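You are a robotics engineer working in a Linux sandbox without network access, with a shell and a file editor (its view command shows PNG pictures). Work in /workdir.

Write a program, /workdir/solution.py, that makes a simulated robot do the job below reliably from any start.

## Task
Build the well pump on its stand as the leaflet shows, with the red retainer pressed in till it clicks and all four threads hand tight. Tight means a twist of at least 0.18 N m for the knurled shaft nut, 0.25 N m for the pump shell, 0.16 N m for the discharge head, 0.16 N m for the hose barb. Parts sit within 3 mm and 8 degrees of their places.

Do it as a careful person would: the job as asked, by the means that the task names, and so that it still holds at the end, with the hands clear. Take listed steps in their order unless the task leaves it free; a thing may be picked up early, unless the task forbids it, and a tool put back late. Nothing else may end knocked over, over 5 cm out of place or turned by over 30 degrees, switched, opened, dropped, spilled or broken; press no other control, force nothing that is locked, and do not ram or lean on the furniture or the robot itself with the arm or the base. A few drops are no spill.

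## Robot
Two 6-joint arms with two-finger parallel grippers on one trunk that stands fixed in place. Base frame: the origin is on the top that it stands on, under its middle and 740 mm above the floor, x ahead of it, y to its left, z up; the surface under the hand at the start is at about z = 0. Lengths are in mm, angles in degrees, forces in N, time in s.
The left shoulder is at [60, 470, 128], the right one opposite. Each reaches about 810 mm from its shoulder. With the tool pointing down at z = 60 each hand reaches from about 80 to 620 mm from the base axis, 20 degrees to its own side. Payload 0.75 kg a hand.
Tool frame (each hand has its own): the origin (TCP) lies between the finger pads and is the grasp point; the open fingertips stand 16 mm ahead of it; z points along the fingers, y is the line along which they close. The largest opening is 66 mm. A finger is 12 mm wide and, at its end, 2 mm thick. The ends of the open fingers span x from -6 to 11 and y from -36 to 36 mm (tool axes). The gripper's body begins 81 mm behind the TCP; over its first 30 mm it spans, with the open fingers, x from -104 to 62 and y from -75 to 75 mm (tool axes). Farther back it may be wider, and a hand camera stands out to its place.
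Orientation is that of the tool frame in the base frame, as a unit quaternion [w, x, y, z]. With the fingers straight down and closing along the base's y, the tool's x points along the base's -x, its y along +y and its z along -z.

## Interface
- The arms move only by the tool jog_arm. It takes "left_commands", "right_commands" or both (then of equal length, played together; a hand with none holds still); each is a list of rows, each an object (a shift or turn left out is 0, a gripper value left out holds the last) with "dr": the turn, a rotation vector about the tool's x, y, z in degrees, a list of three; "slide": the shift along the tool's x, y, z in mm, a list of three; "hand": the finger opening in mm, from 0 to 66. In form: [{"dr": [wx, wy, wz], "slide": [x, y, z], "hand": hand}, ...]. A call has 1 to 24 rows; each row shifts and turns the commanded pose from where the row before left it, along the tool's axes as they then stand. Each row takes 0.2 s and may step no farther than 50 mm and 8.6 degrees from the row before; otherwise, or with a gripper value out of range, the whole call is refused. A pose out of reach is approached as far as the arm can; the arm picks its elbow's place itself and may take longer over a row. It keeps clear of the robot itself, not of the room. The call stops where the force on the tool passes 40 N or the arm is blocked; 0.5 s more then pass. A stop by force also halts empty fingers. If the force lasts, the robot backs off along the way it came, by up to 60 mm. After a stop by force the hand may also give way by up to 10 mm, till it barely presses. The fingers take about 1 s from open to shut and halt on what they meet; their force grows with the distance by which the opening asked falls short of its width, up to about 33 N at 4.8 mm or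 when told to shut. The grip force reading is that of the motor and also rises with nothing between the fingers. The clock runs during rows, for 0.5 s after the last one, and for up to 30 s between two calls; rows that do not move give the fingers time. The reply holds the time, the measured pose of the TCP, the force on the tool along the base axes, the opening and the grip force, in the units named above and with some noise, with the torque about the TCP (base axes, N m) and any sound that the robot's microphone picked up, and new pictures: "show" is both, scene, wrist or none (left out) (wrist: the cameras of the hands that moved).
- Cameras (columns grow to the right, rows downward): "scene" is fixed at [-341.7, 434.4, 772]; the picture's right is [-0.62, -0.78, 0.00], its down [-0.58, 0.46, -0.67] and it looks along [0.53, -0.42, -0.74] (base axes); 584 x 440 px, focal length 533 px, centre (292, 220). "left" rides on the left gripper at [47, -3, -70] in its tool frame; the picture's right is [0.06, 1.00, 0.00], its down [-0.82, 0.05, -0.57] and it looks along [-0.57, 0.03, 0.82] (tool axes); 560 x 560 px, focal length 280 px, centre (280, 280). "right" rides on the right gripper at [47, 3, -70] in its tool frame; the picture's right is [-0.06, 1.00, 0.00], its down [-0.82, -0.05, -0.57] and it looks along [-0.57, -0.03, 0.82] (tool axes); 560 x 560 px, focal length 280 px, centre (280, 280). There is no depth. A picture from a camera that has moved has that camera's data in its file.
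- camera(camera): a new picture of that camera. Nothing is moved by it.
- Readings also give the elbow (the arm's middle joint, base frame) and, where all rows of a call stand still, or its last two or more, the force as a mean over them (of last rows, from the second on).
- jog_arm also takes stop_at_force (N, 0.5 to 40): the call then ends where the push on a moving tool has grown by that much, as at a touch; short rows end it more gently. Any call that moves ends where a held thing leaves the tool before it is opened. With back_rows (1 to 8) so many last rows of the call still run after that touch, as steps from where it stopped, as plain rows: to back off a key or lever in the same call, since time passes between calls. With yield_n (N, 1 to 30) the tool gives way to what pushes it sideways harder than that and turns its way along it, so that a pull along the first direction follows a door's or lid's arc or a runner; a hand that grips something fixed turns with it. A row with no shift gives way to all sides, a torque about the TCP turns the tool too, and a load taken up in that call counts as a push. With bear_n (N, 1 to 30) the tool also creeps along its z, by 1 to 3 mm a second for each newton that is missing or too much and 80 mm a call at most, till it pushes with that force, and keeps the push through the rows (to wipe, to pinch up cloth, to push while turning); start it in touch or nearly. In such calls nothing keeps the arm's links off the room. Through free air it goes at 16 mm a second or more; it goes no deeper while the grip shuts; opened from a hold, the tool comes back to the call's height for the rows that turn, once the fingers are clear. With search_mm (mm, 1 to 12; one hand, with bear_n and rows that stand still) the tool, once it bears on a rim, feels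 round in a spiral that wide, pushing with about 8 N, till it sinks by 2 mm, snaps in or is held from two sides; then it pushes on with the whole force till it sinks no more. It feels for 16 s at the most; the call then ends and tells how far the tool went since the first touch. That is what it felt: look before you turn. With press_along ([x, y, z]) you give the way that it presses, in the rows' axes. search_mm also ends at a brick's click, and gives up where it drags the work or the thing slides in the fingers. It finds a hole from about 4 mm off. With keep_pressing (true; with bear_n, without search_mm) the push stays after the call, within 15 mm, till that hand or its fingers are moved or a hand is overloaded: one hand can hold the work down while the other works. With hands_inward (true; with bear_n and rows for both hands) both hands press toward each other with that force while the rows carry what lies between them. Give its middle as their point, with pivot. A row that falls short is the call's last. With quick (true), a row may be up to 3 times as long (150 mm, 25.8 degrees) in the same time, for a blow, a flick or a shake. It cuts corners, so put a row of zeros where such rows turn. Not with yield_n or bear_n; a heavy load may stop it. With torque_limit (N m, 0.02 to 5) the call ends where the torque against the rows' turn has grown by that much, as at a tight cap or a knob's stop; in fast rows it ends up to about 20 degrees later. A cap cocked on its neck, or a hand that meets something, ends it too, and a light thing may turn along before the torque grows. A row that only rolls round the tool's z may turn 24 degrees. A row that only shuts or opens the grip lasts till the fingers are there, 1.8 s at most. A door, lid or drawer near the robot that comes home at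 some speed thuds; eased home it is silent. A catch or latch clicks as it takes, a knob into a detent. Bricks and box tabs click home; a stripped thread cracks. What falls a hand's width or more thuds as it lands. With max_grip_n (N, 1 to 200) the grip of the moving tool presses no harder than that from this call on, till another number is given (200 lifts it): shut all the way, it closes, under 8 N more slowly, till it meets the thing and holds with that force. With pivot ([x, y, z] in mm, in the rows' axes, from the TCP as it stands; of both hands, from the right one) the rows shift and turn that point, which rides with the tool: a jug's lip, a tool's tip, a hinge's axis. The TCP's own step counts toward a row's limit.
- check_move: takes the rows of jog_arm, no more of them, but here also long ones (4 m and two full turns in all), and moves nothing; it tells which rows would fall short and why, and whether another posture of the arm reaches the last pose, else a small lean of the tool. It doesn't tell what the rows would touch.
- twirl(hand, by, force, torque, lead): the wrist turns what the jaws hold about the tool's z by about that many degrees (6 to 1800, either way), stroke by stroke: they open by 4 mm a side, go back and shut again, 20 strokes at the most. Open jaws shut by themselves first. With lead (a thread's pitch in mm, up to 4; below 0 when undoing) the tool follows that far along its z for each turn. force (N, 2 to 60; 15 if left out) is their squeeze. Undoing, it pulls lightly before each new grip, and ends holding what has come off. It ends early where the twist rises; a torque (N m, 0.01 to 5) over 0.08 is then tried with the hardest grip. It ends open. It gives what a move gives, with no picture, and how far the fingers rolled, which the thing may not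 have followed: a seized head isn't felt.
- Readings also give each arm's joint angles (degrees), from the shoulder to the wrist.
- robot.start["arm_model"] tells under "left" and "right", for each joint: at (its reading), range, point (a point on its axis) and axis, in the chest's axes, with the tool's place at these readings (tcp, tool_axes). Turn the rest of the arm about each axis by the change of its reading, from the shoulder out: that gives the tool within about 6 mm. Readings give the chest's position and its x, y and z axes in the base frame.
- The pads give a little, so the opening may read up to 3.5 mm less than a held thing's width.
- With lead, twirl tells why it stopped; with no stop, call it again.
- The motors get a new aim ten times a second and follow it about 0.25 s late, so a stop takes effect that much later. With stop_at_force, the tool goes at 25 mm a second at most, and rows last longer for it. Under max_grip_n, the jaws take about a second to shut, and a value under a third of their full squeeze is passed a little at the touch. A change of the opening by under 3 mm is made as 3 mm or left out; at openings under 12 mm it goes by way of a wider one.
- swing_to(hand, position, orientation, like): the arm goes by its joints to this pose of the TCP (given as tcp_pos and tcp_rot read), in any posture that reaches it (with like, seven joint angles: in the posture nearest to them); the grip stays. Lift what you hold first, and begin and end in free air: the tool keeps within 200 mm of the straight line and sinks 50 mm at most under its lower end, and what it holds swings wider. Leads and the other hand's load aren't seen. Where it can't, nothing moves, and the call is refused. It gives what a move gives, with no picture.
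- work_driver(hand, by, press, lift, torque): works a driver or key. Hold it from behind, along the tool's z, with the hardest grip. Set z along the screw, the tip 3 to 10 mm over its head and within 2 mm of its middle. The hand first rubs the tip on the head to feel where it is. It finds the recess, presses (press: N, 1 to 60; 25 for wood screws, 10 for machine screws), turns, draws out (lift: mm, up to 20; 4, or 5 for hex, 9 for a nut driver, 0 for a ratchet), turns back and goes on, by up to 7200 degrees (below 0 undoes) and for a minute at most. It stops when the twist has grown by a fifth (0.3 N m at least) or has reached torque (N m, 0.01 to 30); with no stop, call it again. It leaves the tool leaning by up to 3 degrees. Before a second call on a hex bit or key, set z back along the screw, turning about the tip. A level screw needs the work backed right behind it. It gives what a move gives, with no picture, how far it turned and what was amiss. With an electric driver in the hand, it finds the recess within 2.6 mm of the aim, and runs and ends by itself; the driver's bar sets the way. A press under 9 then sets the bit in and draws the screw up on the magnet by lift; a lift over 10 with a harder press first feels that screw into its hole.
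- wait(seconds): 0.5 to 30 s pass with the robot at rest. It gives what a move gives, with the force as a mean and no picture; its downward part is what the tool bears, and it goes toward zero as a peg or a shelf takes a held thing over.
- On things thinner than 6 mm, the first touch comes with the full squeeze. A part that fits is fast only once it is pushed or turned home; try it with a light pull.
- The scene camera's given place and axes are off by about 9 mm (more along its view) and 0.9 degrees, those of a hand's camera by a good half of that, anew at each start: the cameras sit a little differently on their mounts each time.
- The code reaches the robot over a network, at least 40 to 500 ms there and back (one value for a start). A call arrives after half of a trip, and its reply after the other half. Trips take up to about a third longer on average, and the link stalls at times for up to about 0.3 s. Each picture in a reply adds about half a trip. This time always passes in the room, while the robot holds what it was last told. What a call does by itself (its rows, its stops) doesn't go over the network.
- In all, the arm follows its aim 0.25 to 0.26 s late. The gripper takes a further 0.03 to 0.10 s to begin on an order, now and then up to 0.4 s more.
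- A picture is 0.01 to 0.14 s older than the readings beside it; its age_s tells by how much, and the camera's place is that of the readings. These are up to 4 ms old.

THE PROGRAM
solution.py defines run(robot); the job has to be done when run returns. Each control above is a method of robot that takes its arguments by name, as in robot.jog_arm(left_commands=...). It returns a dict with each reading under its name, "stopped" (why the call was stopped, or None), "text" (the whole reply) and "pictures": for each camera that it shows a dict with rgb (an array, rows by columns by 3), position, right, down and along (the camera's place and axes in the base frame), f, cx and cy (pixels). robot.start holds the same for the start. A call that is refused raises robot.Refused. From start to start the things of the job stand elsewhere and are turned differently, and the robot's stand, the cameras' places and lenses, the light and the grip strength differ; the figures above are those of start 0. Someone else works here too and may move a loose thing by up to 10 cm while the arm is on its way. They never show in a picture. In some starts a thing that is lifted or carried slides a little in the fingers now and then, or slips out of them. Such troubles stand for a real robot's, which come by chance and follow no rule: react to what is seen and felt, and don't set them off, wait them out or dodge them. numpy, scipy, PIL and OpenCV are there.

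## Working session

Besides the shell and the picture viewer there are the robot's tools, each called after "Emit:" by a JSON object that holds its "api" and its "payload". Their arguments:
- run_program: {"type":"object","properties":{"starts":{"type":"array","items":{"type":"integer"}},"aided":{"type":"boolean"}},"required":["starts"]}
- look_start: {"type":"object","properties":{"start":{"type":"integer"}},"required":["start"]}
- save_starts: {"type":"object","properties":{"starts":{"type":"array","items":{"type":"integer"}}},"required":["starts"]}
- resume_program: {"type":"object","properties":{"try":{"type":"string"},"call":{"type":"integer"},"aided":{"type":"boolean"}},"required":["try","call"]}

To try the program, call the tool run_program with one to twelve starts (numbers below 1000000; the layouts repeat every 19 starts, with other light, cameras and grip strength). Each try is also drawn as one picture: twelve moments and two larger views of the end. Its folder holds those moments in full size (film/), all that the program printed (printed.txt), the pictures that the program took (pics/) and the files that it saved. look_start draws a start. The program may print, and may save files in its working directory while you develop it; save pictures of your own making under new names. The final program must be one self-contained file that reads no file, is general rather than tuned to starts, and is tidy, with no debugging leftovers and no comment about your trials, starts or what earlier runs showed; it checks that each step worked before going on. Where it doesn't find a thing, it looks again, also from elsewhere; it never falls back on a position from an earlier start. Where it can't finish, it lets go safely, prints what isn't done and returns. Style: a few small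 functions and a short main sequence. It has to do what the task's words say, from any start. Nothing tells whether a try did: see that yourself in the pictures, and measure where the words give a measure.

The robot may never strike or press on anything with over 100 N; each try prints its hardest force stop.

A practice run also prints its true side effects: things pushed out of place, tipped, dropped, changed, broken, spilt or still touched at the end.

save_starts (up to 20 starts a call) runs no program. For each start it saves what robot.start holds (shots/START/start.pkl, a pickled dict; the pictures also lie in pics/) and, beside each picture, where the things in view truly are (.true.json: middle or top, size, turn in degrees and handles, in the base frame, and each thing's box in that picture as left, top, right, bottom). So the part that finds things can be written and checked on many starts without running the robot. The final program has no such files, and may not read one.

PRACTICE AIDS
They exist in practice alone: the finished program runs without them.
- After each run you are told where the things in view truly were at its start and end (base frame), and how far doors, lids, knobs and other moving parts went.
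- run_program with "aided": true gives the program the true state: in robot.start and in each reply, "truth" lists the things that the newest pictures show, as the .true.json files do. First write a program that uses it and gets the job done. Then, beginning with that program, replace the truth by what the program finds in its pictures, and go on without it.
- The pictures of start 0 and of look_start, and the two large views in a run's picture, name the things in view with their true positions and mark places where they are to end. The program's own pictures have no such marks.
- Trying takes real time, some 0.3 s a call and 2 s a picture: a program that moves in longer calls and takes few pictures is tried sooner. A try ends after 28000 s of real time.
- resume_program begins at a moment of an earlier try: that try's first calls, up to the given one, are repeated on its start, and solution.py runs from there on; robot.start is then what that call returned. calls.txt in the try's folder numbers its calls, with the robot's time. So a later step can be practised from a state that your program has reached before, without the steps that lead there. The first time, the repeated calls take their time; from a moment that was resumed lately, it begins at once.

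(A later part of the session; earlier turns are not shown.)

```bash
cd /workdir && cat src/a_head.py src/b_arm.py
```

```text
"""Builds the well pump on its stand.

Each arm first calibrates itself from its own pictures. Every part is then found and measured by fitting its
outline to the hand camera's pictures, picked, measured again in the fingers, and brought onto the pump's axis.
Lengths are in mm, angles in degrees; a pose is a 4 x 4 matrix in the base frame.
"""
from collections import Counter
from contextlib import suppress
from functools import cache

import cv2
import numpy as np
from scipy.spatial.transform import Rotation

X, Y, Z = np.eye(3)
CHANCE = np.random.default_rng(0)


class Trouble(Exception):
    """A step did not work."""


# ---------------------------------------------------------------- poses

def turn(vector):
    """The pose that turns by a rotation vector."""
    T = np.eye(4)
    T[:3, :3] = cv2.Rodrigues(np.radians(np.asarray(vector, float)))[0]
    return T


def shift(vector):
    T = np.eye(4)
    T[:3, 3] = vector
    return T


def pose(position, axes):
    T = shift(position)
    T[:3, :3] = Rotation.from_matrix(axes).as_matrix()
    return T


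def inverse(T):
    return np.linalg.inv(T)


def apply(T, points):
    return np.asarray(points, float) @ T[:3, :3].T + T[:3, 3]


def turn_of(T):
    return Rotation.from_matrix(T[:3, :3]).as_rotvec(degrees=True)


def gap(A, B):
    """The shift and the turn, along the base axes, that lead from pose A to pose B."""
    return np.r_[B[:3, 3] - A[:3, 3], turn_of(B @ inverse(A))]


def nudged(T, step):
    """T shifted and turned about its own origin, along the base axes."""
    return shift(T[:3, 3] + step[:3]) @ turn(step[3:]) @ shift(-T[:3, 3]) @ T


def tool(position, yaw, pitch=0.0):
    """The tool pointing down, its camera facing the way of yaw, the fingers swung that way by pitch."""
    return shift(position) @ turn(Z * yaw) @ turn(Y * (180 - pitch))


def wrap(angle, period=360.0):
    return (angle + period / 2) % period - period / 2


def length(vector):
    return np.linalg.norm(vector, axis=-1)


def tilt_of(T):
    return np.degrees(np.arccos(np.clip(T[2, 2], -1, 1)))


def yaw_of(vector):
    return np.degrees(np.arctan2(vector[1], vector[0]))


# ---------------------------------------------------------------- arms

STICTION = np.array([0.28, 0.45, 0.5, 0.16, 0.16, 0.3])   # how far each joint trails its command
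STIFFNESS = np.array([0.75, 4.6, 3.96, 0.17, 0.65, 0.17])   # N m per degree
PADS = np.array([3, 0, 11.0])   # where the fingers hold a thing, tool frame
FULL_OPEN = 66.0
STILL = {'slide': [0, 0, 0]}


class Arm:
    """One arm. Its true joint angles are the read ones plus offsets that calibrate() finds."""

    def __init__(self, robot, side):
        self.robot, self.side = robot, side
        self.sign = 1 if side == 'left' else -1
        model = robot.start['arm_model'][side]
        points = np.array(model['point'] + [model['tcp']]) + robot.start['chest position'][2] * Z
        self.shoulder = points[1]
        self.links = length(np.diff(points[[1, 3, 5, 7]], axis=0))
        self.offsets, self.mount_error = np.zeros(6), np.eye(4)
        self.lag, self.push = np.zeros((2, 6))  # the command's lead for friction and for pressing
        self.load = None    # the part in the fingers, its pose in the tool frame
        self.heard = ''
        self.read(robot.start)
        self.command = self.angles - self.sag(self.angles)

    def chain(self, angles):
        """The poses of the elbow, the wrist and the tool."""
        upper, fore, hand = (shift(Z * link) for link in self.links)
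        elbow = shift(self.shoulder) @ turn(Z * angles[0]) @ turn(Y * angles[1]) @ upper
        wrist = elbow @ turn(Y * angles[2]) @ fore
        return elbow, wrist, wrist @ turn(Z * angles[3]) @ turn(Y * angles[4]) @ turn(Z * angles[5]) @ hand

    def forward(self, angles):
        return self.chain(angles)[2]

    def solve(self, T):
        """The joint angles for a tool pose, elbow up; beyond reach the arm is stretched."""
        upper, fore, hand = self.links
        wrist = T[:3, 3] - hand * T[:3, 2] - self.shoulder
        span = min(length(wrist), upper + fore - 0.01)
        bend = np.arccos((span ** 2 - upper ** 2 - fore ** 2) / (2 * upper * fore))
        lean = np.arctan2(length(wrist[:2]), wrist[2]) - np.arctan2(fore * np.sin(bend), upper + fore * np.cos(bend))
        arm = np.r_[yaw_of(wrist), np.degrees([lean, bend])]
        R = (turn(Z * arm[0]) @ turn(Y * (arm[1] + arm[2]))).T @ T
        return np.r_[arm, yaw_of(R[:, 2]), tilt_of(R), yaw_of([-R[2, 0], R[2, 1]])]

    @staticmethod
    def sag(angles):
        """How far the shoulder and the elbow give way under the arm's weight."""
        upper, fore = np.sin(np.radians([angles[1], angles[1] + angles[2]]))
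        return np.array([0, 0.75 * upper + 0.55 * fore, 0.65 * fore, 0, 0, 0])

    def read(self, reply):
        w, x, y, z = reply[self.side + '_tcp_rot']
        read = pose(reply[self.side + '_tcp_pos'], Rotation.from_quat([x, y, z, w]).as_matrix())
        self.angles = self.solve(read)
        self.width = reply[self.side + '_width']
        self.reply = reply

    @property
    def posture(self):
        return self.angles + self.offsets

    @property
    def pose(self):
        return self.forward(self.posture)

    def give(self, angles):
        """For each newton that the fingers press down with: how far each joint gives way, and how far they do."""
        heights = [apply(self.forward(angles + step), PADS)[2] for step in np.vstack([np.zeros(6), 0.1 * np.eye(6)])]
        drop = (heights[0] - np.array(heights[1:])) / 0.1
        joints = np.degrees(drop) / 1000 / STIFFNESS
        return joints, joints @ drop

    def rows(self, path, force=0.0):
        """The rows for a path of true joint angles, each joint led ahead by what it trails and gives way."""
        rows, last = [], self.posture
        for angles in path:
            moving = abs(angles - last) > 0.04
            self.lag = np.where(moving, STICTION * np.sign(angles - last), self.lag)
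            last = np.where(moving, angles, last)
            aim = np.where(moving, angles - self.offsets - self.sag(angles) + self.lag, self.command - self.push)
            self.push = force * self.give(angles)[0] if force else np.zeros(6)
            rows += self.rows_to(aim + self.push)
        return rows

    def rows_to(self, command):
        """The row that leads the command to these angles, or several where one would be too long."""
        move = inverse(self.forward(self.command)) @ self.forward(command)
        if length(move[:3, 3]) > 49 or length(turn_of(move)) > 8.4:
            return self.rows_to((self.command + command) / 2) + self.rows_to(command)
        self.command = command
        return [{'slide': move[:3, 3].tolist(), 'dr': turn_of(move).tolist()}]

    def jog(self, rows, look=False, **options):
        """Plays rows. Returns False if they were cut short."""
        for first in range(0, len(rows), 24):
            show = 'wrist' if look and first + 24 >= len(rows) else 'none'
            reply = self.robot.jog_arm(**{self.side + '_commands': rows[first:first + 24]}, show=show, **options)
            self.read(reply)
            self.heard += str(reply.get('sound') or '')
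            if reply.get('sound'): dbg('SOUND', reply['sound'])  #DBG
            if reply['stopped'] or 'out of reach' in reply['text']:
                dbg('CUT', self.side, [l for l in reply['text'].split('\n') if 'stopped' in l or 'reach' in l])  #DBG
                self.command, (self.lag, self.push) = self.angles, np.zeros((2, 6))
                if self.load and 'left the tool' in (reply['stopped'] or ''):
                    raise Trouble('the %s slipped out of the fingers' % self.load.kind.name)
                return False
        return True

    def line(self, *poses, step=30.0):
        """Joint angles along straight lines through the poses."""
        path = []
        for start, end in zip((self.pose,) + poses, poses):
            way = gap(start, end)
            count = int(np.ceil(max(length(way[:3]) / step, length(way[3:]) / 6, 0.01)))
            path += [self.solve(nudged(start, way * (k + 1) / count)) for k in range(count)]
        return path

    def sweep(self, end, start=None, fine=1):
        """Joint angles on the direct way to other joint angles."""
        start = self.posture if start is None else start
        probes = [self.forward(angles) for angles in np.linspace(start, end, 9)]
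        steps = np.array([gap(a, b) for a, b in zip(probes, probes[1:])])
        count = int(np.ceil(8 * fine * max(length(steps[:, :3]).max() / 38, length(steps[:, 3:]).max() / 7, 0.01)))
        return list(np.linspace(start, end, count + 1)[1:])

    def follow(self, path, hand=None, look=False):
        """Moves through free air, and learns from where the joints come to rest how far they are off their command."""
        before, rows = self.angles, self.rows(path) + [STILL] * (1 + look)
        if hand is not None:
            rows[0] = dict(rows[0], hand=float(hand))
        if not self.jog(rows, look):
            raise Trouble('the %s arm was held up' % self.side)
        moved = self.angles - before
        slid = (moved * np.sign(self.lag) > 0.15) | (abs(moved) > 2)
        self.command = np.where(slid, self.angles - self.sag(self.angles) + self.lag, self.command)

    def go(self, *poses, step=30.0, **options):
        self.follow(self.line(*poses, step=step), **options)

    def feel(self, T, force=0.0, step=3.0, **options):
        """Moves slowly to a pose while the fingers may touch something, or press down on it with a force."""
        return self.jog(self.rows(self.line(T, step=step), force) + [STILL] * 2, **options)

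    def trim(self, T, point=(0, 0, 0), tolerance=(1, 1, 4), tries=4):
        """Brings a point of the tool to where it is at T. Small steps are left to the wrist, which sticks least."""
        def miss(angles):
            there = self.forward(angles)
            return np.r_[(apply(T, point) - apply(there, point)) / tolerance, gap(there, T)[3:] * 0.3]

        for _ in range(tries):
            angles = self.posture
            dbg('trim', miss(angles)[:3] * tolerance, gap(self.pose, T)[3:])  #DBG
            if length(miss(angles)[:3]) < 1:
                return
            J = np.array([miss(angles) - miss(angles + d) for d in np.eye(6)[3:]]).T
            angles[3:] += np.linalg.lstsq(J, miss(angles), rcond=None)[0]
            self.follow([angles if length(miss(angles)) < 0.8 else self.solve(T)])

    def settle(self, force=0.0):
        """Lets the arm rest where it is, pressing down with this force and no more."""
        self.lag, self.push = np.zeros(6), force * self.give(self.angles)[0]
        steps = np.linspace(self.command, self.angles - self.sag(self.angles) + self.push, 4)[1:]
        self.jog([row for command in steps for row in self.rows_to(command)] + [STILL])

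    def roll(self, angle, sink=0.0, **options):
        """Turns the last joint alone, while the tool goes ahead by sink. Returns False if that was cut short."""
        count = int(abs(angle) / 23.5) + 1
        self.command = self.solve(self.forward(self.command) @ shift(Z * sink) @ turn(Z * angle))
        return self.jog([{'dr': [0, 0, angle / count], 'slide': [0, 0, sink / count]}] * count + [STILL] * 2, **options)

    def grip(self, opening, force=200):
        self.jog([{'hand': float(opening)}, STILL], max_grip_n=force)

    @property
    def twist(self):
        """The torque with which the tool turns clockwise, seen from above."""
        return self.reply[self.side + '_ft_torque'][2]

    def shot(self):
        """The joint angles, the opening and the hand camera's picture of this moment."""
        if self.side not in self.reply.get('pictures', {}):
            self.reply = dict(self.reply, pictures=self.robot.camera(camera=self.side)['pictures'])
        return self.angles, self.width, self.reply['pictures'][self.side]

    def look(self):
        return View(self, *self.shot())
```

```bash
cd /workdir && cat src/c_view.py src/d_calib.py src/e_parts.py
```

```text
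# ---------------------------------------------------------------- seeing

FAINT = 0.03    # the change of log colour per pixel at an edge that just counts


def camera_of(picture):
    return pose(picture['position'], np.array([picture['right'], picture['down'], picture['along']]).T)


def finger_corners(width, side):
    """The corners of one finger in the tool frame."""
    return np.array([[3 + along * (5 + 0.3 * back), side * (width / 2 + 0.08 * back + out * 0.2 * back), 15.5 - back]
                     for back in (0, 72) for along in (-1, 1) for out in (0, 1)])


class View:
    """A hand camera's picture with the camera's true pose."""

    def __init__(self, arm, angles, width, picture):
        self.tool = arm.forward(angles + arm.offsets)
        self.camera = self.tool @ arm.mount_error @ inverse(arm.forward(angles)) @ camera_of(picture)
        self.eye, self.f = self.camera[:3, 3], picture['f']
        self.centre = np.array([picture['cx'], picture['cy']]) - 0.5
        self.rgb = picture['rgb']  #DBG
        red, green, blue = np.log(cv2.GaussianBlur(picture['rgb'].astype(np.float32), (0, 0), 0.7) + 40).transpose(2, 0, 1)
        self.colour = np.dstack([(red + green + blue) / 3, 2 * (red - green), 2 * (green - blue)])
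        right, down = (cv2.Sobel(self.colour, -1, *order, ksize=1, scale=0.5) for order in ((1, 0), (0, 1)))
        doubled = np.dstack([(right ** 2 - down ** 2).sum(2), 2 * (right * down).sum(2)])
        strength = np.sqrt(length(doubled))[..., None] + 1e-6
        self.edges = doubled / strength     # as long as the edge is strong, at twice the angle of its normal
        self.soft_edges = cv2.GaussianBlur(self.edges / (strength + FAINT), (0, 0), 1.2)
        self.clear = np.pad(np.ones(np.subtract(red.shape, 8), np.float32), 4)
        for side in (-1, 1):
            self.cover(apply(self.tool, finger_corners(width, side)))

    def cover(self, points):
        """Leaves out what lies behind a thing with these corners."""
        hull = cv2.convexHull(self.project(points).round().astype(np.int32))
        cv2.fillConvexPoly(self.clear, hull, 0)
        cv2.polylines(self.clear, [hull], True, 0, 7)

    def project(self, points):
        local = (points - self.eye) @ self.camera[:3, :3]
        return local[..., :2] / np.maximum(local[..., 2:], 1) * self.f + self.centre


def sample(image, pixels, kind=cv2.INTER_LINEAR):
    flat = np.clip(pixels, -9, 9999).astype(np.float32).reshape(-1, pixels.shape[-2], 2)
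    return cv2.remap(image, flat, None, kind).reshape(pixels.shape[:-1] + image.shape[2:])


def edge_across(edges, normals):
    """How strongly the picture changes along the normals, and not across them."""
    x, y = normals[..., 0], normals[..., 1]
    return edges[..., 0] * (x * x - y * y) + edges[..., 1] * (2 * x * y)


def circle(radius, height, count):
    angles = np.arange(count) * 2 * np.pi / count
    return np.c_[radius * np.cos(angles), radius * np.sin(angles), np.full(count, height)]


def segments(starts, ends, count):
    """Points on straight edges, each with its edge's direction."""
    ways = np.asarray(ends, float) - starts
    shares = (np.arange(count) + 1)[:, None, None] / (count + 1)
    return np.c_[(starts + shares * ways).reshape(-1, 3), np.tile(ways / length(ways)[:, None], (count, 1))]


def polygon(corners, count):
    return segments(corners, np.roll(corners, -1, axis=0), count)


class Wire:
    """A shape of nothing but edges."""

    def __init__(self, marks):
        self.marks = marks

    def outline(self, eye):
        return self.marks[:, :3], self.marks[:, 3:]


class Shape:
    """A solid of revolution about z, from closed profiles of (radius, height), with straight edges if it has any.

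    Cores hide what lies behind them, but show no edges of their own.
    """

    def __init__(self, profiles, edges=np.zeros((0, 6)), cores=()):
        self.profiles = [np.array(profile, float) for profile in profiles]
        corners = np.vstack(self.profiles)
        self.radius, self.height = corners.max(0)
        self.solid = np.zeros((int(4 * self.height) + 9, 4 * 52), np.uint8)
        for profile in self.profiles + [np.array(core) for core in cores]:
            cv2.fillPoly(self.solid, [(4 * profile + (0, 4)).round().astype(np.int32)], 1)
        levels = np.linspace(corners[:, 1].min() + 0.5, self.height - 0.5, int(self.height / 7) + 3)
        self.hull = np.vstack([circle(self.solid[int(4 * z) + 4].nonzero()[0].max(initial=0) / 4, z, 14) for z in levels])
        self.solid = cv2.erode(self.solid, np.ones((3, 3), np.uint8))
        rings = np.vstack([circle(r, z, int(14 + 1.6 * r)) for r, z in np.unique(corners, axis=0) if r > 0])
        self.marks = np.vstack([np.c_[rings, np.cross(Z, rings) / length(rings[:, :2])[:, None]], edges])
        self.walls = np.array([(a[0], z) for profile in self.profiles for a, b in zip(profile, profile[1:])
                               if a[0] == b[0] > 0 and b[1] > a[1] for z in np.arange(a[1] + 1.5, b[1] - 1, 2)])

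    def outline(self, eye):
        """The points of the edges and the contour that an eye at this place sees, with their directions."""
        radius, height = self.walls.T
        half = np.arccos(np.minimum(radius / (length(eye[:2]) + 1e-9), 1))
        contour = [np.c_[radius * np.cos(a), radius * np.sin(a), height, np.tile(Z, (len(a), 1))][half > 0.1]
                   for a in (np.arctan2(eye[1], eye[0]) + half, np.arctan2(eye[1], eye[0]) - half)]
        marks = np.vstack([self.marks] + contour)
        sight = (eye - marks[:, :3]) / length(eye - marks[:, :3])[:, None]
        probes = marks[:, None, :3] + sight[:, None] * np.geomspace(1, 2 * self.radius + self.height, 70)[:, None]
        hidden = sample(self.solid, 4 * np.stack([length(probes[..., :2]), probes[..., 2] + 1], -1)).any(1)
        return marks[~hidden, :3], marks[~hidden, 3:]


def sightings(shape, T, views):
    """For each view that shows the shape at T: its edge points from T's origin, and their normals in the picture."""
    for view in views:
        points, directions = shape.outline(apply(inverse(T), view.eye))
        points, directions = points @ T[:3, :3].T, directions @ T[:3, :3].T
        pixels = view.project(points + T[:3, 3])
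        along = view.project(points + T[:3, 3] + 0.1 * directions) - pixels
        seen = sample(view.clear, pixels[None])[0] > 0.9
        if seen.sum() > 12:
            yield view, points[seen], (along[:, ::-1] * (1, -1) / (length(along)[:, None] + 1e-9))[seen]


def own_axes(T):
    return np.kron(np.eye(2), T[:3, :3])


def search(shape, T, views, spread, rounds=5, count=400):
    """The pose, within spread of T along and about its own axes, at which the shape's edges fit the pictures best."""
    for stage in range(rounds):
        seen = list(sightings(shape, T, views))
        if not seen:
            break
        middle = np.vstack([points for _, points, _ in seen]).mean(0)
        steps = (CHANCE.uniform(-1, 1, (count // (1 + stage), 6)) * spread * 0.55 ** stage) @ own_axes(T).T
        steps[0] = 0
        turns = Rotation.from_rotvec(steps[:, 3:], degrees=True).as_matrix()
        steps[:, :3] += middle - turns @ middle
        score = 0
        for view, points, normals in seen:
            some = slice(0, None, 1 + len(points) // 90)
            pixels = view.project(points[some] @ turns.transpose(0, 2, 1) + (T[:3, 3] + steps[:, :3])[:, None])
            score += edge_across(sample(view.soft_edges, pixels), normals[some]).sum(1) * some.step
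        T = nudged(T, steps[score.argmax()])
    return T


def refine(shape, T, views, spread):
    """Draws the shape's edges onto the nearest ones of the pictures; spread tells how far T may be off.

    Returns the pose and the share of the edges that were found.
    """
    start, support = T, 0.0
    for reach in (3.0, 2.0, 1.5, 1.2, 1.0):
        offsets = np.linspace(-2, 2, 21) * reach
        normal = own_axes(start) * np.maximum(spread, 1e-3) ** -2.0 @ own_axes(start).T
        pull, found = -normal @ gap(start, T), []
        for view, points, normals in sightings(shape, T, views):
            pixels = view.project(points + T[:3, 3])
            probes = pixels[:, None] + offsets[:, None] * normals[:, None]
            edge = edge_across(sample(view.edges, probes, cv2.INTER_CUBIC), normals[:, None])
            peaks = np.pad((edge[:, 1:-1] >= edge[:, :-2]) & (edge[:, 1:-1] > edge[:, 2:]), ((0, 0), (1, 1)))
            rank = peaks * np.tanh(edge / FAINT) / (1 + (offsets / reach) ** 2) ** 2
            best = np.clip(rank.argmax(1), 1, 19)
            low, top, high = (edge[np.arange(len(best)), best + k] for k in (-1, 0, 1))
            miss = offsets[best] + 0.1 * reach * np.clip((high - low) / np.maximum(2 * top - low - high, 1e-6), -1, 1)
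            weight = np.maximum(rank.max(1), 0) / (2 * reach) ** 2
            moves = np.concatenate([np.broadcast_to(np.eye(3)[:, None], (3, len(points), 3)),
                                    np.cross(np.eye(3)[:, None], points) * np.pi / 180])
            J = ((view.project(points + T[:3, 3] + 0.01 * moves) - pixels) * normals).sum(-1).T * 100
            normal, pull = normal + J.T @ (J * weight[:, None]), pull + J.T @ (weight * miss)
            found.append(rank.max(1))
        if found:
            T, support = nudged(T, np.linalg.solve(normal, pull)), np.concatenate(found).mean()
    return T, support


def measure(shape, T, views, play, lean):
    """Fits a round shape that is most likely close to T, but may be off by as much as play and lean."""
    close = refine(shape, search(shape, T, views, [3, 3, 2, 3, 3, 0]), views, [1.5, 1.5, 1, 2, 2, 0])
    wide = search(shape, T, views, [play, play, play, lean, lean, 0], rounds=6, count=4000)
    wide = refine(shape, wide, views, [2, 2, 2, 4, 4, 0])
    return wide if wide[1] > close[1] + 0.04 else close

# ---------------------------------------------------------------- calibration

def feature_matches(pictures):
    """Points seen twice: the two pictures' numbers and the two lines of sight in the camera's axes."""
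    sift = cv2.SIFT_create(1500, contrastThreshold=0.02, enable_precise_upscale=True)
    found, matches = [], []
    for i, picture in enumerate(pictures):
        points, looks = sift.detectAndCompute(cv2.cvtColor(picture['rgb'], cv2.COLOR_RGB2GRAY), None)
        pixels = np.array([p.pt for p in points]) + 0.5 - (picture['cx'], picture['cy'])
        rays = np.c_[pixels / picture['f'], np.ones(len(points))]
        for j, (other_rays, other_looks) in enumerate(found):
            for best, second in cv2.BFMatcher().knnMatch(looks, other_looks, k=2):
                a, b = rays[best.queryIdx], other_rays[best.trainIdx]
                if best.distance < 0.7 * second.distance and length(a - b) > 0.015:
                    matches.append([i, j, *a, *b])
        found.append((rays, looks))
    matches = np.array(matches)
    return matches[:, 0].astype(int), matches[:, 1].astype(int), matches[:, 2:5], matches[:, 5:]


def camera_shift(arm, shots):
    """How far the camera sits from its given place, by where it sees the open fingers."""
    angles, width, picture = shots[0]
    backdrop = np.percentile([shot[2]['rgb'] for shot in shots], 75, axis=0)
    view = View(arm, angles, width, dict(picture, rgb=backdrop))
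    view.clear[:] = 1
    fingers = Wire(np.vstack([segments(c[[0, 0, 2]], [c[2], 0.6 * c[0] + 0.4 * c[4], 0.8 * c[2] + 0.1 * (c[6] + c[7])], 15)
                              for c in (finger_corners(FULL_OPEN, side) for side in (-1, 1))]))
    T = search(fingers, view.tool, [view], [20, 20, 20, 0, 0, 0], rounds=6, count=20000)
    T, support = refine(fingers, T, [view], [5, 5, 5, 0, 0, 0])
    dbg('fingers', support)  #DBG
    return (inverse(T) @ view.tool @ arm.mount_error)[:3, 3]


def calibrate(arm, shots, matches):
    """Finds the joint offsets and the camera's true mount under which matched lines of sight meet."""
    first, second, rays_a, rays_b = matches
    mounts = [inverse(arm.forward(angles)) @ camera_of(picture) for angles, _, picture in shots]

    def misses(values):
        error = nudged(np.eye(4), values[6:])
        cameras = np.array([arm.forward(angles + values[:6]) @ error @ mount
                            for (angles, _, _), mount in zip(shots, mounts)])
        a = np.einsum('nij,nj->ni', cameras[first, :3, :3], rays_a)
        b = np.einsum('nij,nj->ni', cameras[second, :3, :3], rays_b)
        base = cameras[first, :3, 3] - cameras[second, :3, 3]
        line_a = np.einsum('nji,nj->ni', cameras[first, :3, :2], np.cross(base, b))
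        line_b = np.einsum('nji,nj->ni', cameras[second, :3, :2], np.cross(base, a))
        return shots[0][2]['f'] * (np.cross(base, b) * a).sum(1) / np.hypot(length(line_a), length(line_b) + 1e-6)

    likely = np.r_[np.zeros(6), camera_shift(arm, shots), np.zeros(3)]
    spread = np.array([0.01, 0.4, 0.4, 2, 2, 2, 0.3, 0.3, 0.3, 0.5, 0.5, 0.5])
    pairs = first * len(shots) + second
    share = np.minimum(1, 40 / np.bincount(pairs)[pairs])
    values = likely.copy()
    for scale in np.geomspace(12, 0.7, 25):
        miss = misses(values)
        J = np.array([(misses(values + d) - miss) * 1e3 for d in np.eye(12) * 1e-3]).T
        weight = share / (2 * scale * (1 + (miss / scale) ** 2)) ** 2
        normal = J.T @ (J * weight[:, None]) + np.diag(spread ** -2.0)
        values -= np.linalg.solve(normal, J.T @ (weight * miss) + (values - likely) / spread ** 2)
    arm.offsets, arm.mount_error = values[:6], nudged(np.eye(4), values[6:])
    dbg('calib', arm.side, values, len(miss), (abs(miss) < 1).sum(), np.median(abs(miss)[abs(miss) < 2]))  #DBG
    return (abs(miss) < 1).sum() > 150


def find_heading(arm, shots):
    """Finds the offset of the first joint, which only the trunk's foot can tell."""
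    views = best_views([View(arm, *shot) for shot in shots], 40 * Z)
    T, support = refine(TRUNK, search(TRUNK, np.eye(4), views, [25, 3, 2, 0, 0, 0], count=1500), views, [2, 2, 2, 0, 0, 0])
    dbg('trunk', T[:3, 3], support)  #DBG
    arm.offsets[0] += yaw_of(-arm.shoulder) - yaw_of(T[:3, 3] - arm.shoulder)
    return support > 0.3


def triangulated(views, matches):
    """The places of the matched points."""
    first, second, *rays = matches
    cameras = np.array([view.camera for view in views])
    a, b = (np.einsum('nij,nj->ni', cameras[k, :3, :3], ray / length(ray)[:, None]) for k, ray in zip(matches, rays))
    base, across = cameras[second, :3, 3] - cameras[first, :3, 3], np.cross(a, b)
    depth = (np.cross(base, b) * across).sum(1) / length(across) ** 2
    met = (abs((base * across).sum(1)) < 1.5 * length(across)) & (length(across) > 0.1) & (depth > 0)
    return (cameras[first, :3, 3] + depth[:, None] * a)[met]


# ---------------------------------------------------------------- the parts and the leaflet

def tube(bore, radius, top, foot=0):
    return [(bore, foot), (radius, foot), (radius, top), (bore, top)]


def hexagon(flats, height):
    return circle(flats / 3 ** 0.5, height, 6)


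class Kind:
    """A kind of part: its shape, how it looks from above, and where it is gripped.

    top is a ring on its upper side (inner radius, outer radius, height), colour that ring's against the table's;
    waist is the diameter and the height at which the fingers take it; side is the side on which it is laid out.
    """

    def __init__(self, name, side, profiles, top, colour, waist):
        self.name, self.side, self.shape = name, side, Shape(profiles)
        self.top, self.colour, self.waist = top, colour, waist


SCREEN = Kind('inlet screen', 'right', [tube(25, 28, 26)],
              top=(24, 29, 26), colour=(0.25, -0.22, -0.35), waist=(56, 18))
IMPELLER = Kind('impeller', 'left', [tube(13, 20, 8), tube(6.4, 9.4, 20, 2)],
                top=(12, 20, 8), colour=(0.3, -0.2, -0.23), waist=(19, 15.5))
DIFFUSER = Kind('diffuser', 'left', [[(22, 0), (24.5, 0), (24.5, 20), (21.7, 20), (21.7, 22.7), (10, 22.7),
                                      (10, 18.5), (22, 18.5)]],
                top=(8, 24, 22), colour=(-0.43, -0.24, -0.41), waist=(49, 10))
SLEEVE = Kind('bearing sleeve', 'left', [tube(4.4, 9.3, 12)],
              top=(0, 9, 12), colour=(-0.5, -0.22, -0.39), waist=(19, 8))
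NUT = Kind('shaft nut', 'left', [tube(4.3, 14, 12)],
           top=(4, 14, 12), colour=(0.1, 0.0, 0.5), waist=(27, 7))
SHELL = Kind('pump shell', 'right', [tube(25.3, 28, 156)],
             top=(24, 29, 156), colour=(0.35, -0.27, -0.39), waist=(56, 130))
HEAD = Kind('discharge head', 'right', [[(9, 0), (25, 0), (25, 10), (28.2, 10), (28.2, 28), (26, 30), (20, 30),
                                         (20, 41.7), (15.8, 41.7), (15.8, 22), (9, 22)]],
            top=(9, 28, 30), colour=(-0.25, -0.52, -0.85), waist=(56, 20))
POPPET = Kind('valve poppet', 'right', [[(0, 0), (6.8, 0), (6.8, 9.3), (14, 9.3), (14, 13.2), (5.7, 13.2),
                                         (5.7, 41.5), (0, 41.5)]],
              top=(0, 14, 13), colour=(0.3, -0.23, -0.33), waist=(12, 36))
RETAINER = Kind('retainer', 'right', [[(6.2, 0), (15.3, 0), (15.3, 6), (17.8, 6), (17.8, 14), (6.2, 14)]],
                top=(6, 18, 14), colour=(0.0, 0.85, -0.3), waist=(36, 11))
BARB = Kind('hose barb', 'right', [[(20, 0), (25.3, 0), (25.3, 24), (23.4, 26), (12, 26), (12, 58), (8.7, 58),
                                    (8.7, 22), (20, 22)]],
            top=(9, 25, 26), colour=(-0.2, 0.16, 0.58), waist=(50, 14))
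STAND = Kind('stand', None, [[(0, 10), (28.5, 10), (28.5, 18), (24.5, 18), (24.5, 57), (21.7, 57), (21.7, 60), (0, 60)],
                             tube(0, 4, 186, 158)],
             top=(30, 62, 10), colour=(-0.17, -0.8, -0.44), waist=None)
PLATE = np.array([[60, 60, 10], [-60, 60, 10], [-60, -60, 10], [60, -60, 10]])
TRUNK = Shape([[(0, 0), (50.3, 0), (50.3, 46.5), (46, 51.5), (0, 51.5)]], cores=[tube(0, 38, 51.5, 40)])


class Step:
    """A step of the leaflet. Heights are those of the part's foot over the table.

    gates: where the part meets something that it has little play on. tight: below this it takes a firm push.
    drop: how far above its seat it may be let go. thread: its length, its pitch and the twist that makes it tight.
    """

    def __init__(self, kind, seat, gates, tight=0, drop=0, thread=None):
        self.kind, self.seat, self.gates, self.tight, self.drop, self.thread = kind, seat, gates, tight, drop, thread
        self.rest = seat + (thread[0] if thread else 0)
        self.symmetry = 60 if kind is IMPELLER else 10


LEAFLET = [
    Step(SCREEN, 18, [186, 57], drop=25),
    *(step for rise in range(0, 100, 20) for step in (Step(IMPELLER, 60 + rise, [184, 156], tight=153),
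                                                      Step(DIFFUSER, 57 + rise, [168, 62 + rise]))),
    Step(SLEEVE, 160, [186]),
    Step(NUT, 172, [186], thread=(7, 1.25, 0.18)),
    Step(SHELL, 44, [157], thread=(6, 2, 0.25)),
    Step(HEAD, 190, [200], thread=(6, 2, 0.16)),
    Step(POPPET, 204, [223]),
    Step(RETAINER, 224, [246], tight=231),
    Step(BARB, 222, [234], thread=(6, 2, 0.16))]


class Part:
    def __init__(self, kind, pose):
        self.kind, self.pose = kind, pose

    def hull(self):
        return apply(self.pose, self.kind.shape.hull)


def pump_shape(steps):
    """The stand with these steps done. Its x axis points at the label and at a corner of the shaft."""
    profiles = [profile + (0, step.seat) for step in steps for profile in step.kind.shape.profiles]
    edges = np.vstack([polygon(PLATE, 40), segments(hexagon(11.8, 60), hexagon(11.8, 153), 25)])
    return Shape(STAND.shape.profiles + profiles, edges, cores=[tube(0, 5.9, 158, 58)])
```

```bash
cd /workdir && cat src/f_find.py src/g_plan.py src/h_bench.py
```

```text
# ---------------------------------------------------------------- finding things

CELL = 2.0
TABLE = np.stack(np.meshgrid(np.arange(-110, 380, CELL), np.arange(-460, 460, CELL), 0.0, indexing='ij'), -1)[:, :, 0]
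FOUND = 0.42    # the share of its edges from which a thing counts as found


def colours_at(views, points):
    """Each view's colours at the points, and how much it counts there: most from above."""
    colours, weights = [], []
    for view in views:
        pixels, sight = view.project(points), view.eye - points
        colours.append(sample(view.colour, pixels))
        weights.append(sample(view.clear, pixels) * np.maximum(sight[..., 2] / length(sight) - 0.45, 0) ** 2)
    return np.array(colours), np.array(weights)


def table_colour(views):
    colours, weights = colours_at(views, TABLE[35:195:4, 50:-50:4])
    return np.median(colours[weights > 0.02], axis=0)


def likeness(colours, colour):
    """Above 0 where colours, taken against the table's, are nearer to this colour than to the table's."""
    scale = np.array([0.5, 1, 1])
    return np.clip((length(colours * scale) - 1.3 * length((colours - colour) * scale)) / length(colour * scale), -0.3, 1)


def likely_poses(kind, views, table, taken, count, lying=False):
    """The poses on the table, outside the taken circles, at which the colours are most like a part of this kind."""
    (inner, outer, height), shape = kind.top, kind.shape
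    grid = np.dstack(np.mgrid[-50:51, -50:51]) * CELL
    if lying:
        height, turns = 1.5 * shape.radius, [turn(Z * yaw) for yaw in range(0, 180, 15)]
        attitudes = [T @ shift(Z * shape.radius) @ turn(Y * 90) @ shift(-Z * shape.height / 2) for T in turns]
        outside = [(abs(grid @ T[:2, :2]) - (shape.height / 2, 0.8 * shape.radius)).max(-1) for T in turns]
    else:
        attitudes, outside = [np.eye(4)], [np.where(length(grid) < inner, 1, length(grid) - outer)]
    colours, weights = colours_at(views, TABLE + Z * (height + 6))
    like = (likeness(colours - table, kind.colour) * weights).sum(0) / (weights.sum(0) + 0.02)
    masks = [(far <= 0, abs(far - 11) < 5) for far in outside]
    score = np.array([cv2.filter2D(like, -1, 1.3 * on / on.sum() - around / around.sum()) for on, around in masks])
    for place, reach in taken:
        score[:, length(TABLE[..., :2] - place[:2]) < reach + 0.5 * outer] = -1
    for _ in range(count):
        attitude, row, column = np.unravel_index(score.argmax(), score.shape)
        if score.max() > 0.25:
            yield shift(TABLE[row, column] + 6 * Z) @ attitudes[attitude]
        score[:, length(TABLE - TABLE[row, column]) < outer + 12] = -1


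def even_spots(views, table, middle):
    """Spots about a middle where a part can be set down, the evenest and nearest first."""
    colours, weights = colours_at(views, TABLE + 4 * Z)
    mosaic = ((colours - table) * weights[..., None]).sum(0) / (weights.sum(0)[..., None] + 1e-6)
    change = length(np.dstack(np.gradient(cv2.GaussianBlur(mosaic, (0, 0), 1.5), axis=(0, 1))))
    rough = cv2.dilate(change + (weights.sum(0) < 0.03), cv2.getStructuringElement(cv2.MORPH_ELLIPSE, (33, 33)))
    cost = (100 * rough + length(TABLE - middle) / 100)[::6, ::6].ravel()
    return TABLE[::6, ::6].reshape(-1, 3)[cost.argsort()[:300]]


def best_views(views, point, count=5):
    """The views that show a point unhidden and from nearest."""
    shown = [view for view in views if sample(view.clear, view.project(point + circle(12, 0, 8))[None]).mean() > 0.7]
    return sorted(shown, key=lambda view: length(view.eye - point))[:count]


def locate(kind, T, views):
    """Fits a part that stands, leans or lies about at T. Returns its pose and the share of its edges that were found."""
    shape, lying = kind.shape, tilt_of(T) > 45
    views = best_views(views, apply(T, Z * (shape.height / 2 if lying else kind.top[2])))
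    fits = []
    for tilt, count in ((0, 500), (28, 3000)):
        spread = [6, 6, 5 + shape.height / 8, 10 + tilt / 3, 10, 0] if lying else [6, 6, 5, tilt, tilt, 0]
        found = search(shape, T, views, spread, count=count + 3000 * lying)
        fits.append(refine(shape, found, views, [2, 2, 2, spread[3] / 4, spread[4] / 4, 0]))
    return max(fits, key=lambda fit: fit[1] + 0.03 * (tilt_of(fit[0]) < 0.1))


def end_for_end(kind, T):
    return T @ shift(Z * kind.shape.height) @ turn(X * 180)


def turned_to_label(T, views):
    """The shell's pose, turned so that its z axis points at the end with the label."""
    def teal(pose):
        points = apply(pose, [circle(28, z, 48) for z in range(100, 140, 4)])
        outward = points - apply(pose, [[Z * z] for z in range(100, 140, 4)])
        return sum(((sample(view.colour, view.project(points))[..., 1] < -0.5) * sample(view.clear, view.project(points))
                    * (((view.eye - points) * outward).sum(-1) > 0)).sum() for view in views)

    dbg('label', teal(T), teal(end_for_end(SHELL, T)))  #DBG
    return max(T, end_for_end(SHELL, T), key=teal)


def turned_to_socket(T, views):
    """An impeller's pose, turned so that its x axis points at a corner of its hexagonal hole."""
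    socket = Wire(polygon(hexagon(12.1, 20), 10))
    poses = [T @ turn(Z * angle) for angle in range(0, 60, 10)]
    return max((refine(socket, each, views, [0.3, 0.3, 0.1, 0.1, 0.1, 5]) for each in poses), key=lambda fit: fit[1])[0]


def locate_stand(shape, place, views):
    """Fits the stand about at a place. Returns its pose and the share of its edges that were found."""
    views = best_views(views, place + 40 * Z, 6)
    plate = Wire(polygon(PLATE, 30))
    poses = [search(plate, shift(place) @ turn(Z * yaw), views, [15, 15, 2, 0, 0, 15], count=3000) for yaw in (0, 30, 60)]
    T = max((refine(plate, each, views, [2, 2, 1, 0, 0, 2]) for each in poses), key=lambda fit: fit[1])[0]

    def lettering(side):
        colours, weights = colours_at(views, apply(side, np.mgrid[42:53, -28:29, 10:11][..., 0].T))
        weights = weights * (colours[..., 1] < 0.15)    # not the brass
        white = (colours[..., :2].sum(-1) * weights).sum((1, 2)) / (weights.sum((1, 2)) + 1e-9)
        return np.percentile(white[weights.sum((1, 2)) > 0.2 * weights.sum((1, 2)).max()], 30)

    sides = [T @ turn(Z * angle) for angle in range(0, 360, 90)]
    return refine(shape, max(sides, key=lettering), views, [2, 2, 2, 0.5, 0.5, 1])


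def leaflet_surface(points):
    """Points all over the leaflet, which is the plane behind the parts that holds most of the given points."""
    points = points[(abs(points - (420, 0, 205)) < (190, 400, 195)).all(1)]
    a, b, c = points[CHANCE.integers(len(points), size=(3, 300))]
    normals = np.cross(b - a, c - a)
    near = abs(points @ normals.T - (a * normals).sum(1)) < 4 * length(normals)
    points = points[near[:, near.sum(0).argmax()]]
    plane = np.linalg.lstsq(np.c_[np.ones(len(points)), points[:, 1:]], points[:, 0], rcond=None)[0]
    low, high = np.percentile(points[:, 1], [0.5, 99.5])
    y, z = (grid.ravel() for grid in np.mgrid[low - 30:high + 30:22j, 0:280:15j])
    return np.c_[plane[0] + plane[1] * y + plane[2] * z, y, z]


# ---------------------------------------------------------------- room to move

GRIPPER = np.array([[[-30, -80, -115], [30, 80, -76]], [[25, -14, -125], [62, 14, -68]],
                    [[-110, -32, -150], [-30, 32, -84]], [[-42, -45, -240], [42, 45, -115]]])    # boxes, tool frame
GRIPPER_CORNERS = np.array([[box[i, 0], box[j, 1], box[k, 2]] for box in GRIPPER for i, j, k in np.ndindex(2, 2, 2)])
WALL = 498    # the left elbow meets a wall beyond this y


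def slack(arm, angles):
    """How many degrees a posture is from a joint's end, the wrist's dead point, full stretch and the wall."""
    elbow = arm.chain(angles)[0]
    return min(168 - abs(angles[[0, 3, 5]]).max(), 75 - angles[1], angles[2] - 14, 158 - angles[2],
               angles[4] - 14, 120 - angles[4], (WALL - elbow[1, 3]) / 5)


def room(arm, angles, opening, points, load=None):
    """How far the arm and its load keep from the points and the table, beyond what each of its parts needs."""
    elbow, wrist, T = arm.chain(angles)
    local = apply(inverse(T), points)
    local = local[length(local + 80 * Z) < 260]
    body = np.maximum(GRIPPER[:, 0] - local[:, None], local[:, None] - GRIPPER[:, 1]).max(2)
    back, aside = 15.5 - local[:, 2], abs(local[:, 1]) - opening / 2
    fingers = np.max([abs(local[:, 0] - 3) - 5 - 0.3 * back, -aside, aside - 2 - 0.42 * back, -back, back - 92], axis=0)
    forearm = apply(inverse(wrist), points)
    forearm[:, 2] -= np.clip(forearm[:, 2], -arm.links[1], 0)
    gaps = [body.min(initial=99) - 6, fingers.min(initial=99) - 2, length(forearm).min() - 48,
            apply(T, GRIPPER_CORNERS)[:, 2].min() - 16]
    if load:
        shape, held = load.kind.shape, apply(inverse(load.pose), local)
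        outside = [length(held[:, :2]) - shape.radius, -held[:, 2], held[:, 2] - shape.height]
        gaps.append(np.max(outside, axis=0).min(initial=99))
    return min(gaps)


def route(arm, goal, points):
    """A way from where the arm is to a posture, clear of the points: the direct one, or one by way of others."""
    start = arm.posture
    tips = np.vstack([PADS + 5 * Z] + ([arm.load.hull()] if arm.load else []))

    def clear(angles):
        return min(room(arm, angles, arm.width, points, arm.load), apply(arm.forward(angles), tips)[:, 2].min() - 8)

    ends = [(arm.forward(angles), clear(angles)) for angles in (start, goal)]
    least = min(slack(arm, start), slack(arm, goal), 0) - 0.5

    def passable(angles, margin):
        away = [length(gap(end, arm.forward(angles))) for end, _ in ends]
        needed = min(margin, *(there - 2 + margin / 150 * far for (_, there), far in zip(ends, away)))
        return slack(arm, angles) >= least and clear(angles) >= needed

    for margin in (22, 15, 9):
        for attempt in range(250):
            stops = [start]
            for share in np.sort(CHANCE.uniform(-0.1, 1.1, min(attempt, 1 + attempt % 2)).clip(0, 1)):
                step = np.r_[CHANCE.normal(0, 0.4, 2), CHANCE.uniform(0, 1), CHANCE.normal(0, 0.06, 3)]
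                between = arm.forward(start + share * (goal - start))
                stops.append(arm.solve(nudged(between, step * min(40 + 4 * attempt, 260))))
            legs = list(zip(stops, stops[1:] + [goal]))
            if all(passable(angles, margin) for angles in stops[1:]):
                if all(passable(angles, margin) for a, b in legs for angles in arm.sweep(b, a, fine=2)):
                    if attempt > 100 or margin < 22: dbg('route', margin, attempt)  #DBG
                    return [angles for a, b in legs for angles in arm.sweep(b, a) + [b]][:-1]
    raise Trouble('there is no free way for the %s arm' % arm.side)


def awkwardness(arm, poses, opening, points, load=None):
    """What it costs to stand in each of these poses; infinite where the arm cannot."""
    cost = 0
    for T in poses:
        angles = arm.solve(T)
        free = slack(arm, angles)
        space = room(arm, angles, opening, points, load) if free > 0 else -1
        if space < 0:
            return np.inf
        cost = max(cost, 12 / (2 + space) + 20 / (3 + free) + (abs(angles[3]) + abs(angles[5])) / 200)
    return cost


# ---------------------------------------------------------------- the bench

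# Views over the left half of the table (x, y, z, yaw, pitch); the right arm takes them mirrored.
TOUR = np.array([(200, 240, 250, 0, -10), (60, 185, 240, 0, -10), (110, 180, 222, -60, 0), (130, 180, 222, -135, -5),
                 (170, 130, 215, -115, 35), (190, 110, 215, -75, 20), (200, 120, 215, -35, 35), (220, 160, 215, 10, 10),
                 (180, 70, 225, -75, 35), (170, 230, 240, -45, -15)])
ELSEWHERE = np.array([(260, 250, 235, -100, -15), (240, 300, 235, -20, 0), (60, 250, 235, -120, -10)])
PARKED = (200, 260, 250, -30, 0)


def viewpoint(arm, x, y, z, yaw, pitch):
    return tool([x, y * arm.sign, z], yaw * arm.sign, pitch)


def on_pump(arm, height, angle=0.0):
    return arm.stand @ shift(Z * height) @ turn(Z * angle)


def on_axis(arm, T):
    return length((inverse(arm.stand) @ T)[:2, 3]) < 15


class Bench:
    """What is known of the table: the loose parts, the stand, what is built on it, and the fixed things."""

    def __init__(self, robot):
        self.arms = [Arm(robot, 'right'), Arm(robot, 'left')]
        self.busy = self.arms[-1]    # the other arm is out of the way
        self.parts, self.done, self.pump = [], [], pump_shape([])
        self.fixed = np.vstack([circle(r, z, 24) for r, z in ((50, 8), (50, 28), (50, 47), (45, 68), (33, 88), (33, 108))]
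                               + [circle(24, z, 10) - X * 0.3 * (z - 110) for z in range(125, 480, 20)]
                               + [circle(r, z, 30) + arm.shoulder * (1, 1, 0) for arm in self.arms
                                  for r, z in ((98, 15), (70, 45), (65, 75), (60, 110), (55, 145))])

    @property
    def todo(self):
        return LEAFLET[len(self.done):]

    def missing(self):
        """The kinds of the parts that are still needed and whose places are not known."""
        return list((Counter(step.kind for step in self.todo) - Counter(part.kind for part in self.parts)).elements())

    def on_pump(self):
        """The part that is on the pump but not yet done with, in a list."""
        return [part for part in self.parts if on_axis(self.busy, part.pose)][-1:]

    def finish(self, step, part):
        self.parts.remove(part)
        self.done.append(step)
        self.pump = pump_shape(self.done)

    def obstacles(self, arm, without=None):
        """Points on everything that this arm has to keep clear of."""
        plate = np.mgrid[-60:61:20, -60:61:20, 10:11].reshape(3, -1).T
        return np.vstack([self.fixed, apply(arm.stand, np.vstack([self.pump.hull, plate]))]
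                         + [part.hull() for part in self.parts if part is not without])

    def taken(self, arm):
        """The circles on the table where no further part can be."""
        return ([(np.zeros(3), 52), (arm.stand[:3, 3], 30)] + [(each.shoulder, 90) for each in self.arms]
                + [(apply(part.pose, Z * z), part.kind.shape.radius) for part in self.parts
                   for z in np.arange(10, part.kind.shape.height, 30)])

    def travel(self, arm, T, **options):
        if arm is not self.busy:
            self.park()
            self.busy = arm
        arm.follow(route(arm, arm.solve(T), self.obstacles(arm)), **options)

    def park(self):
        self.travel(self.busy, viewpoint(self.busy, *PARKED))

    def shape_on_axis(self, step):
        """The shape of a step's part, as far as the pump lets it be seen."""
        cores = [profile - (0, step.rest) for profile in self.pump.profiles]
        return Shape(step.kind.shape.profiles, cores=cores)


def find_stand(bench, arm, views):
    for T in likely_poses(STAND, views, arm.table, [], 3):
        T, support = locate_stand(bench.pump, T[:3, 3] * (1, 1, 0), views)
        dbg('stand', T[:3, 3], yaw_of(T[:, 0]), support)  #DBG
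        if support > FOUND:
            arm.stand = T
            return
    raise Trouble('the stand is not to be seen')


def look_at_stand(bench, arm, views):
    """Measures anew where the stand is, since it shifts a little as it is worked on."""
    T = search(bench.pump, arm.stand, views, [5, 5, 0, 0, 0, 4])
    T, support = refine(bench.pump, T, views, [2, 2, 0, 0, 0, 1])
    dbg('stand', gap(arm.stand, T)[[0, 1, 5]], support)  #DBG
    if support < FOUND:
        raise Trouble('the stand is not where it was')
    change = T @ inverse(arm.stand)
    for each in bench.arms:
        each.stand = change @ each.stand


def find_parts(bench, arm, views, kinds):
    """Adds the missing parts of these kinds that the views show: first those that stand, then those that lie."""
    for lying in (False, True):
        for kind in dict.fromkeys(kind for kind in bench.missing() if kind in kinds):
            for T in likely_poses(kind, views, arm.table, bench.taken(arm), bench.missing().count(kind) + 4, lying):
                poses = [T, end_for_end(kind, T)] if lying else [T]
                T, support = max((locate(kind, each, views) for each in poses), key=lambda fit: fit[1])
                dbg('found' if support > FOUND else 'not', kind.name, T[:3, 3], tilt_of(T), support)  #DBG
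                if support > FOUND:
                    if kind is IMPELLER:
                        T = turned_to_socket(T, best_views(views, T[:3, 3]))
                    bench.parts.append(Part(kind, turned_to_label(T, views) if kind is SHELL else T))
                if kind not in bench.missing():
                    break


def find_on_axis(bench, arm, views):
    """Adds the next part if it has come to rest on the pump."""
    step = bench.todo[0]
    shape, views = bench.shape_on_axis(step), best_views(views, on_pump(arm, step.rest)[:3, 3])
    heights = np.arange(step.seat, max(step.gates) + 9, 10)
    T, support = max((measure(shape, on_pump(arm, z), views, 6, 15) for z in heights), key=lambda fit: fit[1])
    dbg('on axis', (inverse(arm.stand) @ T)[:3, 3], support)  #DBG
    if support > FOUND and (inverse(arm.stand) @ T)[2, 3] > step.seat - 4:
        bench.parts.append(Part(step.kind, turned_to_socket(T, views) if step.kind is IMPELLER else T))


def own_kinds(arm):
    return [step.kind for step in LEAFLET if step.kind.side == arm.side]


def survey(bench):
    """Each arm looks over its half of the table, calibrates itself, and finds the stand and the parts there."""
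    for arm in bench.arms:
        arm.go(shift([-20, 0, 25]) @ arm.pose, viewpoint(arm, *PARKED))
    for arm in bench.arms:
        shots = []
        for _ in range(3):
            for place in TOUR:
                arm.follow(arm.sweep(arm.solve(viewpoint(arm, *place))), look=True)
                shots = shots[-15:] + [arm.shot()]
            matches = feature_matches([picture for _, _, picture in shots])
            if calibrate(arm, shots, matches) and find_heading(arm, shots):
                break
        else:
            raise Trouble('the %s arm could not be calibrated' % arm.side)
        views = [View(arm, *shot) for shot in shots]
        arm.table = table_colour(views)
        arm.spots = even_spots(views, arm.table, np.array([200, 210 * arm.sign, 0]))
        bench.fixed = np.vstack([bench.fixed, leaflet_surface(triangulated(views, matches))])
        find_stand(bench, arm, views)
        find_parts(bench, arm, views, own_kinds(arm))
    for arm in bench.arms:
        if set(bench.missing()) & set(own_kinds(arm)):
            look_around(bench, arm)


def look_around(bench, arm):
    """Looks over the arm's half of the table again, from other places, and finds the things there anew."""
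    views = []
    for place in np.vstack([TOUR[:-1], ELSEWHERE]):
        T = viewpoint(arm, *place + CHANCE.uniform(-1, 1, 5) * (20, 20, 0, 15, 5) + (0, 0, 10, 0, 0))
        if awkwardness(arm, [T], FULL_OPEN + 20, bench.obstacles(arm)) < 5:
            bench.travel(arm, T, hand=FULL_OPEN, look=True)
            views.append(arm.look())
    try:
        look_at_stand(bench, arm, best_views(views, on_pump(arm, 60)[:3, 3]))
    except Trouble:
        before = arm.stand
        find_stand(bench, arm, views)
        for other in (other for other in bench.arms if other is not arm):
            other.stand = arm.stand @ inverse(before) @ other.stand
    for part in list(bench.parts):
        near = best_views(views, apply(part.pose, Z * part.kind.top[2]))
        if on_axis(arm, part.pose):
            bench.parts.remove(part)
        elif part.pose[1, 3] * arm.sign > -40 and len(near) > 1:
            part.pose, support = measure(part.kind.shape, part.pose, near, 4, 5)
            if support < FOUND:
                dbg('gone', part.kind.name, part.pose[:3, 3], support)  #DBG
                bench.parts.remove(part)
    if bench.todo[0].kind in bench.missing():
        find_on_axis(bench, arm, views)
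    find_parts(bench, arm, views, own_kinds(arm) + [bench.todo[0].kind])
```

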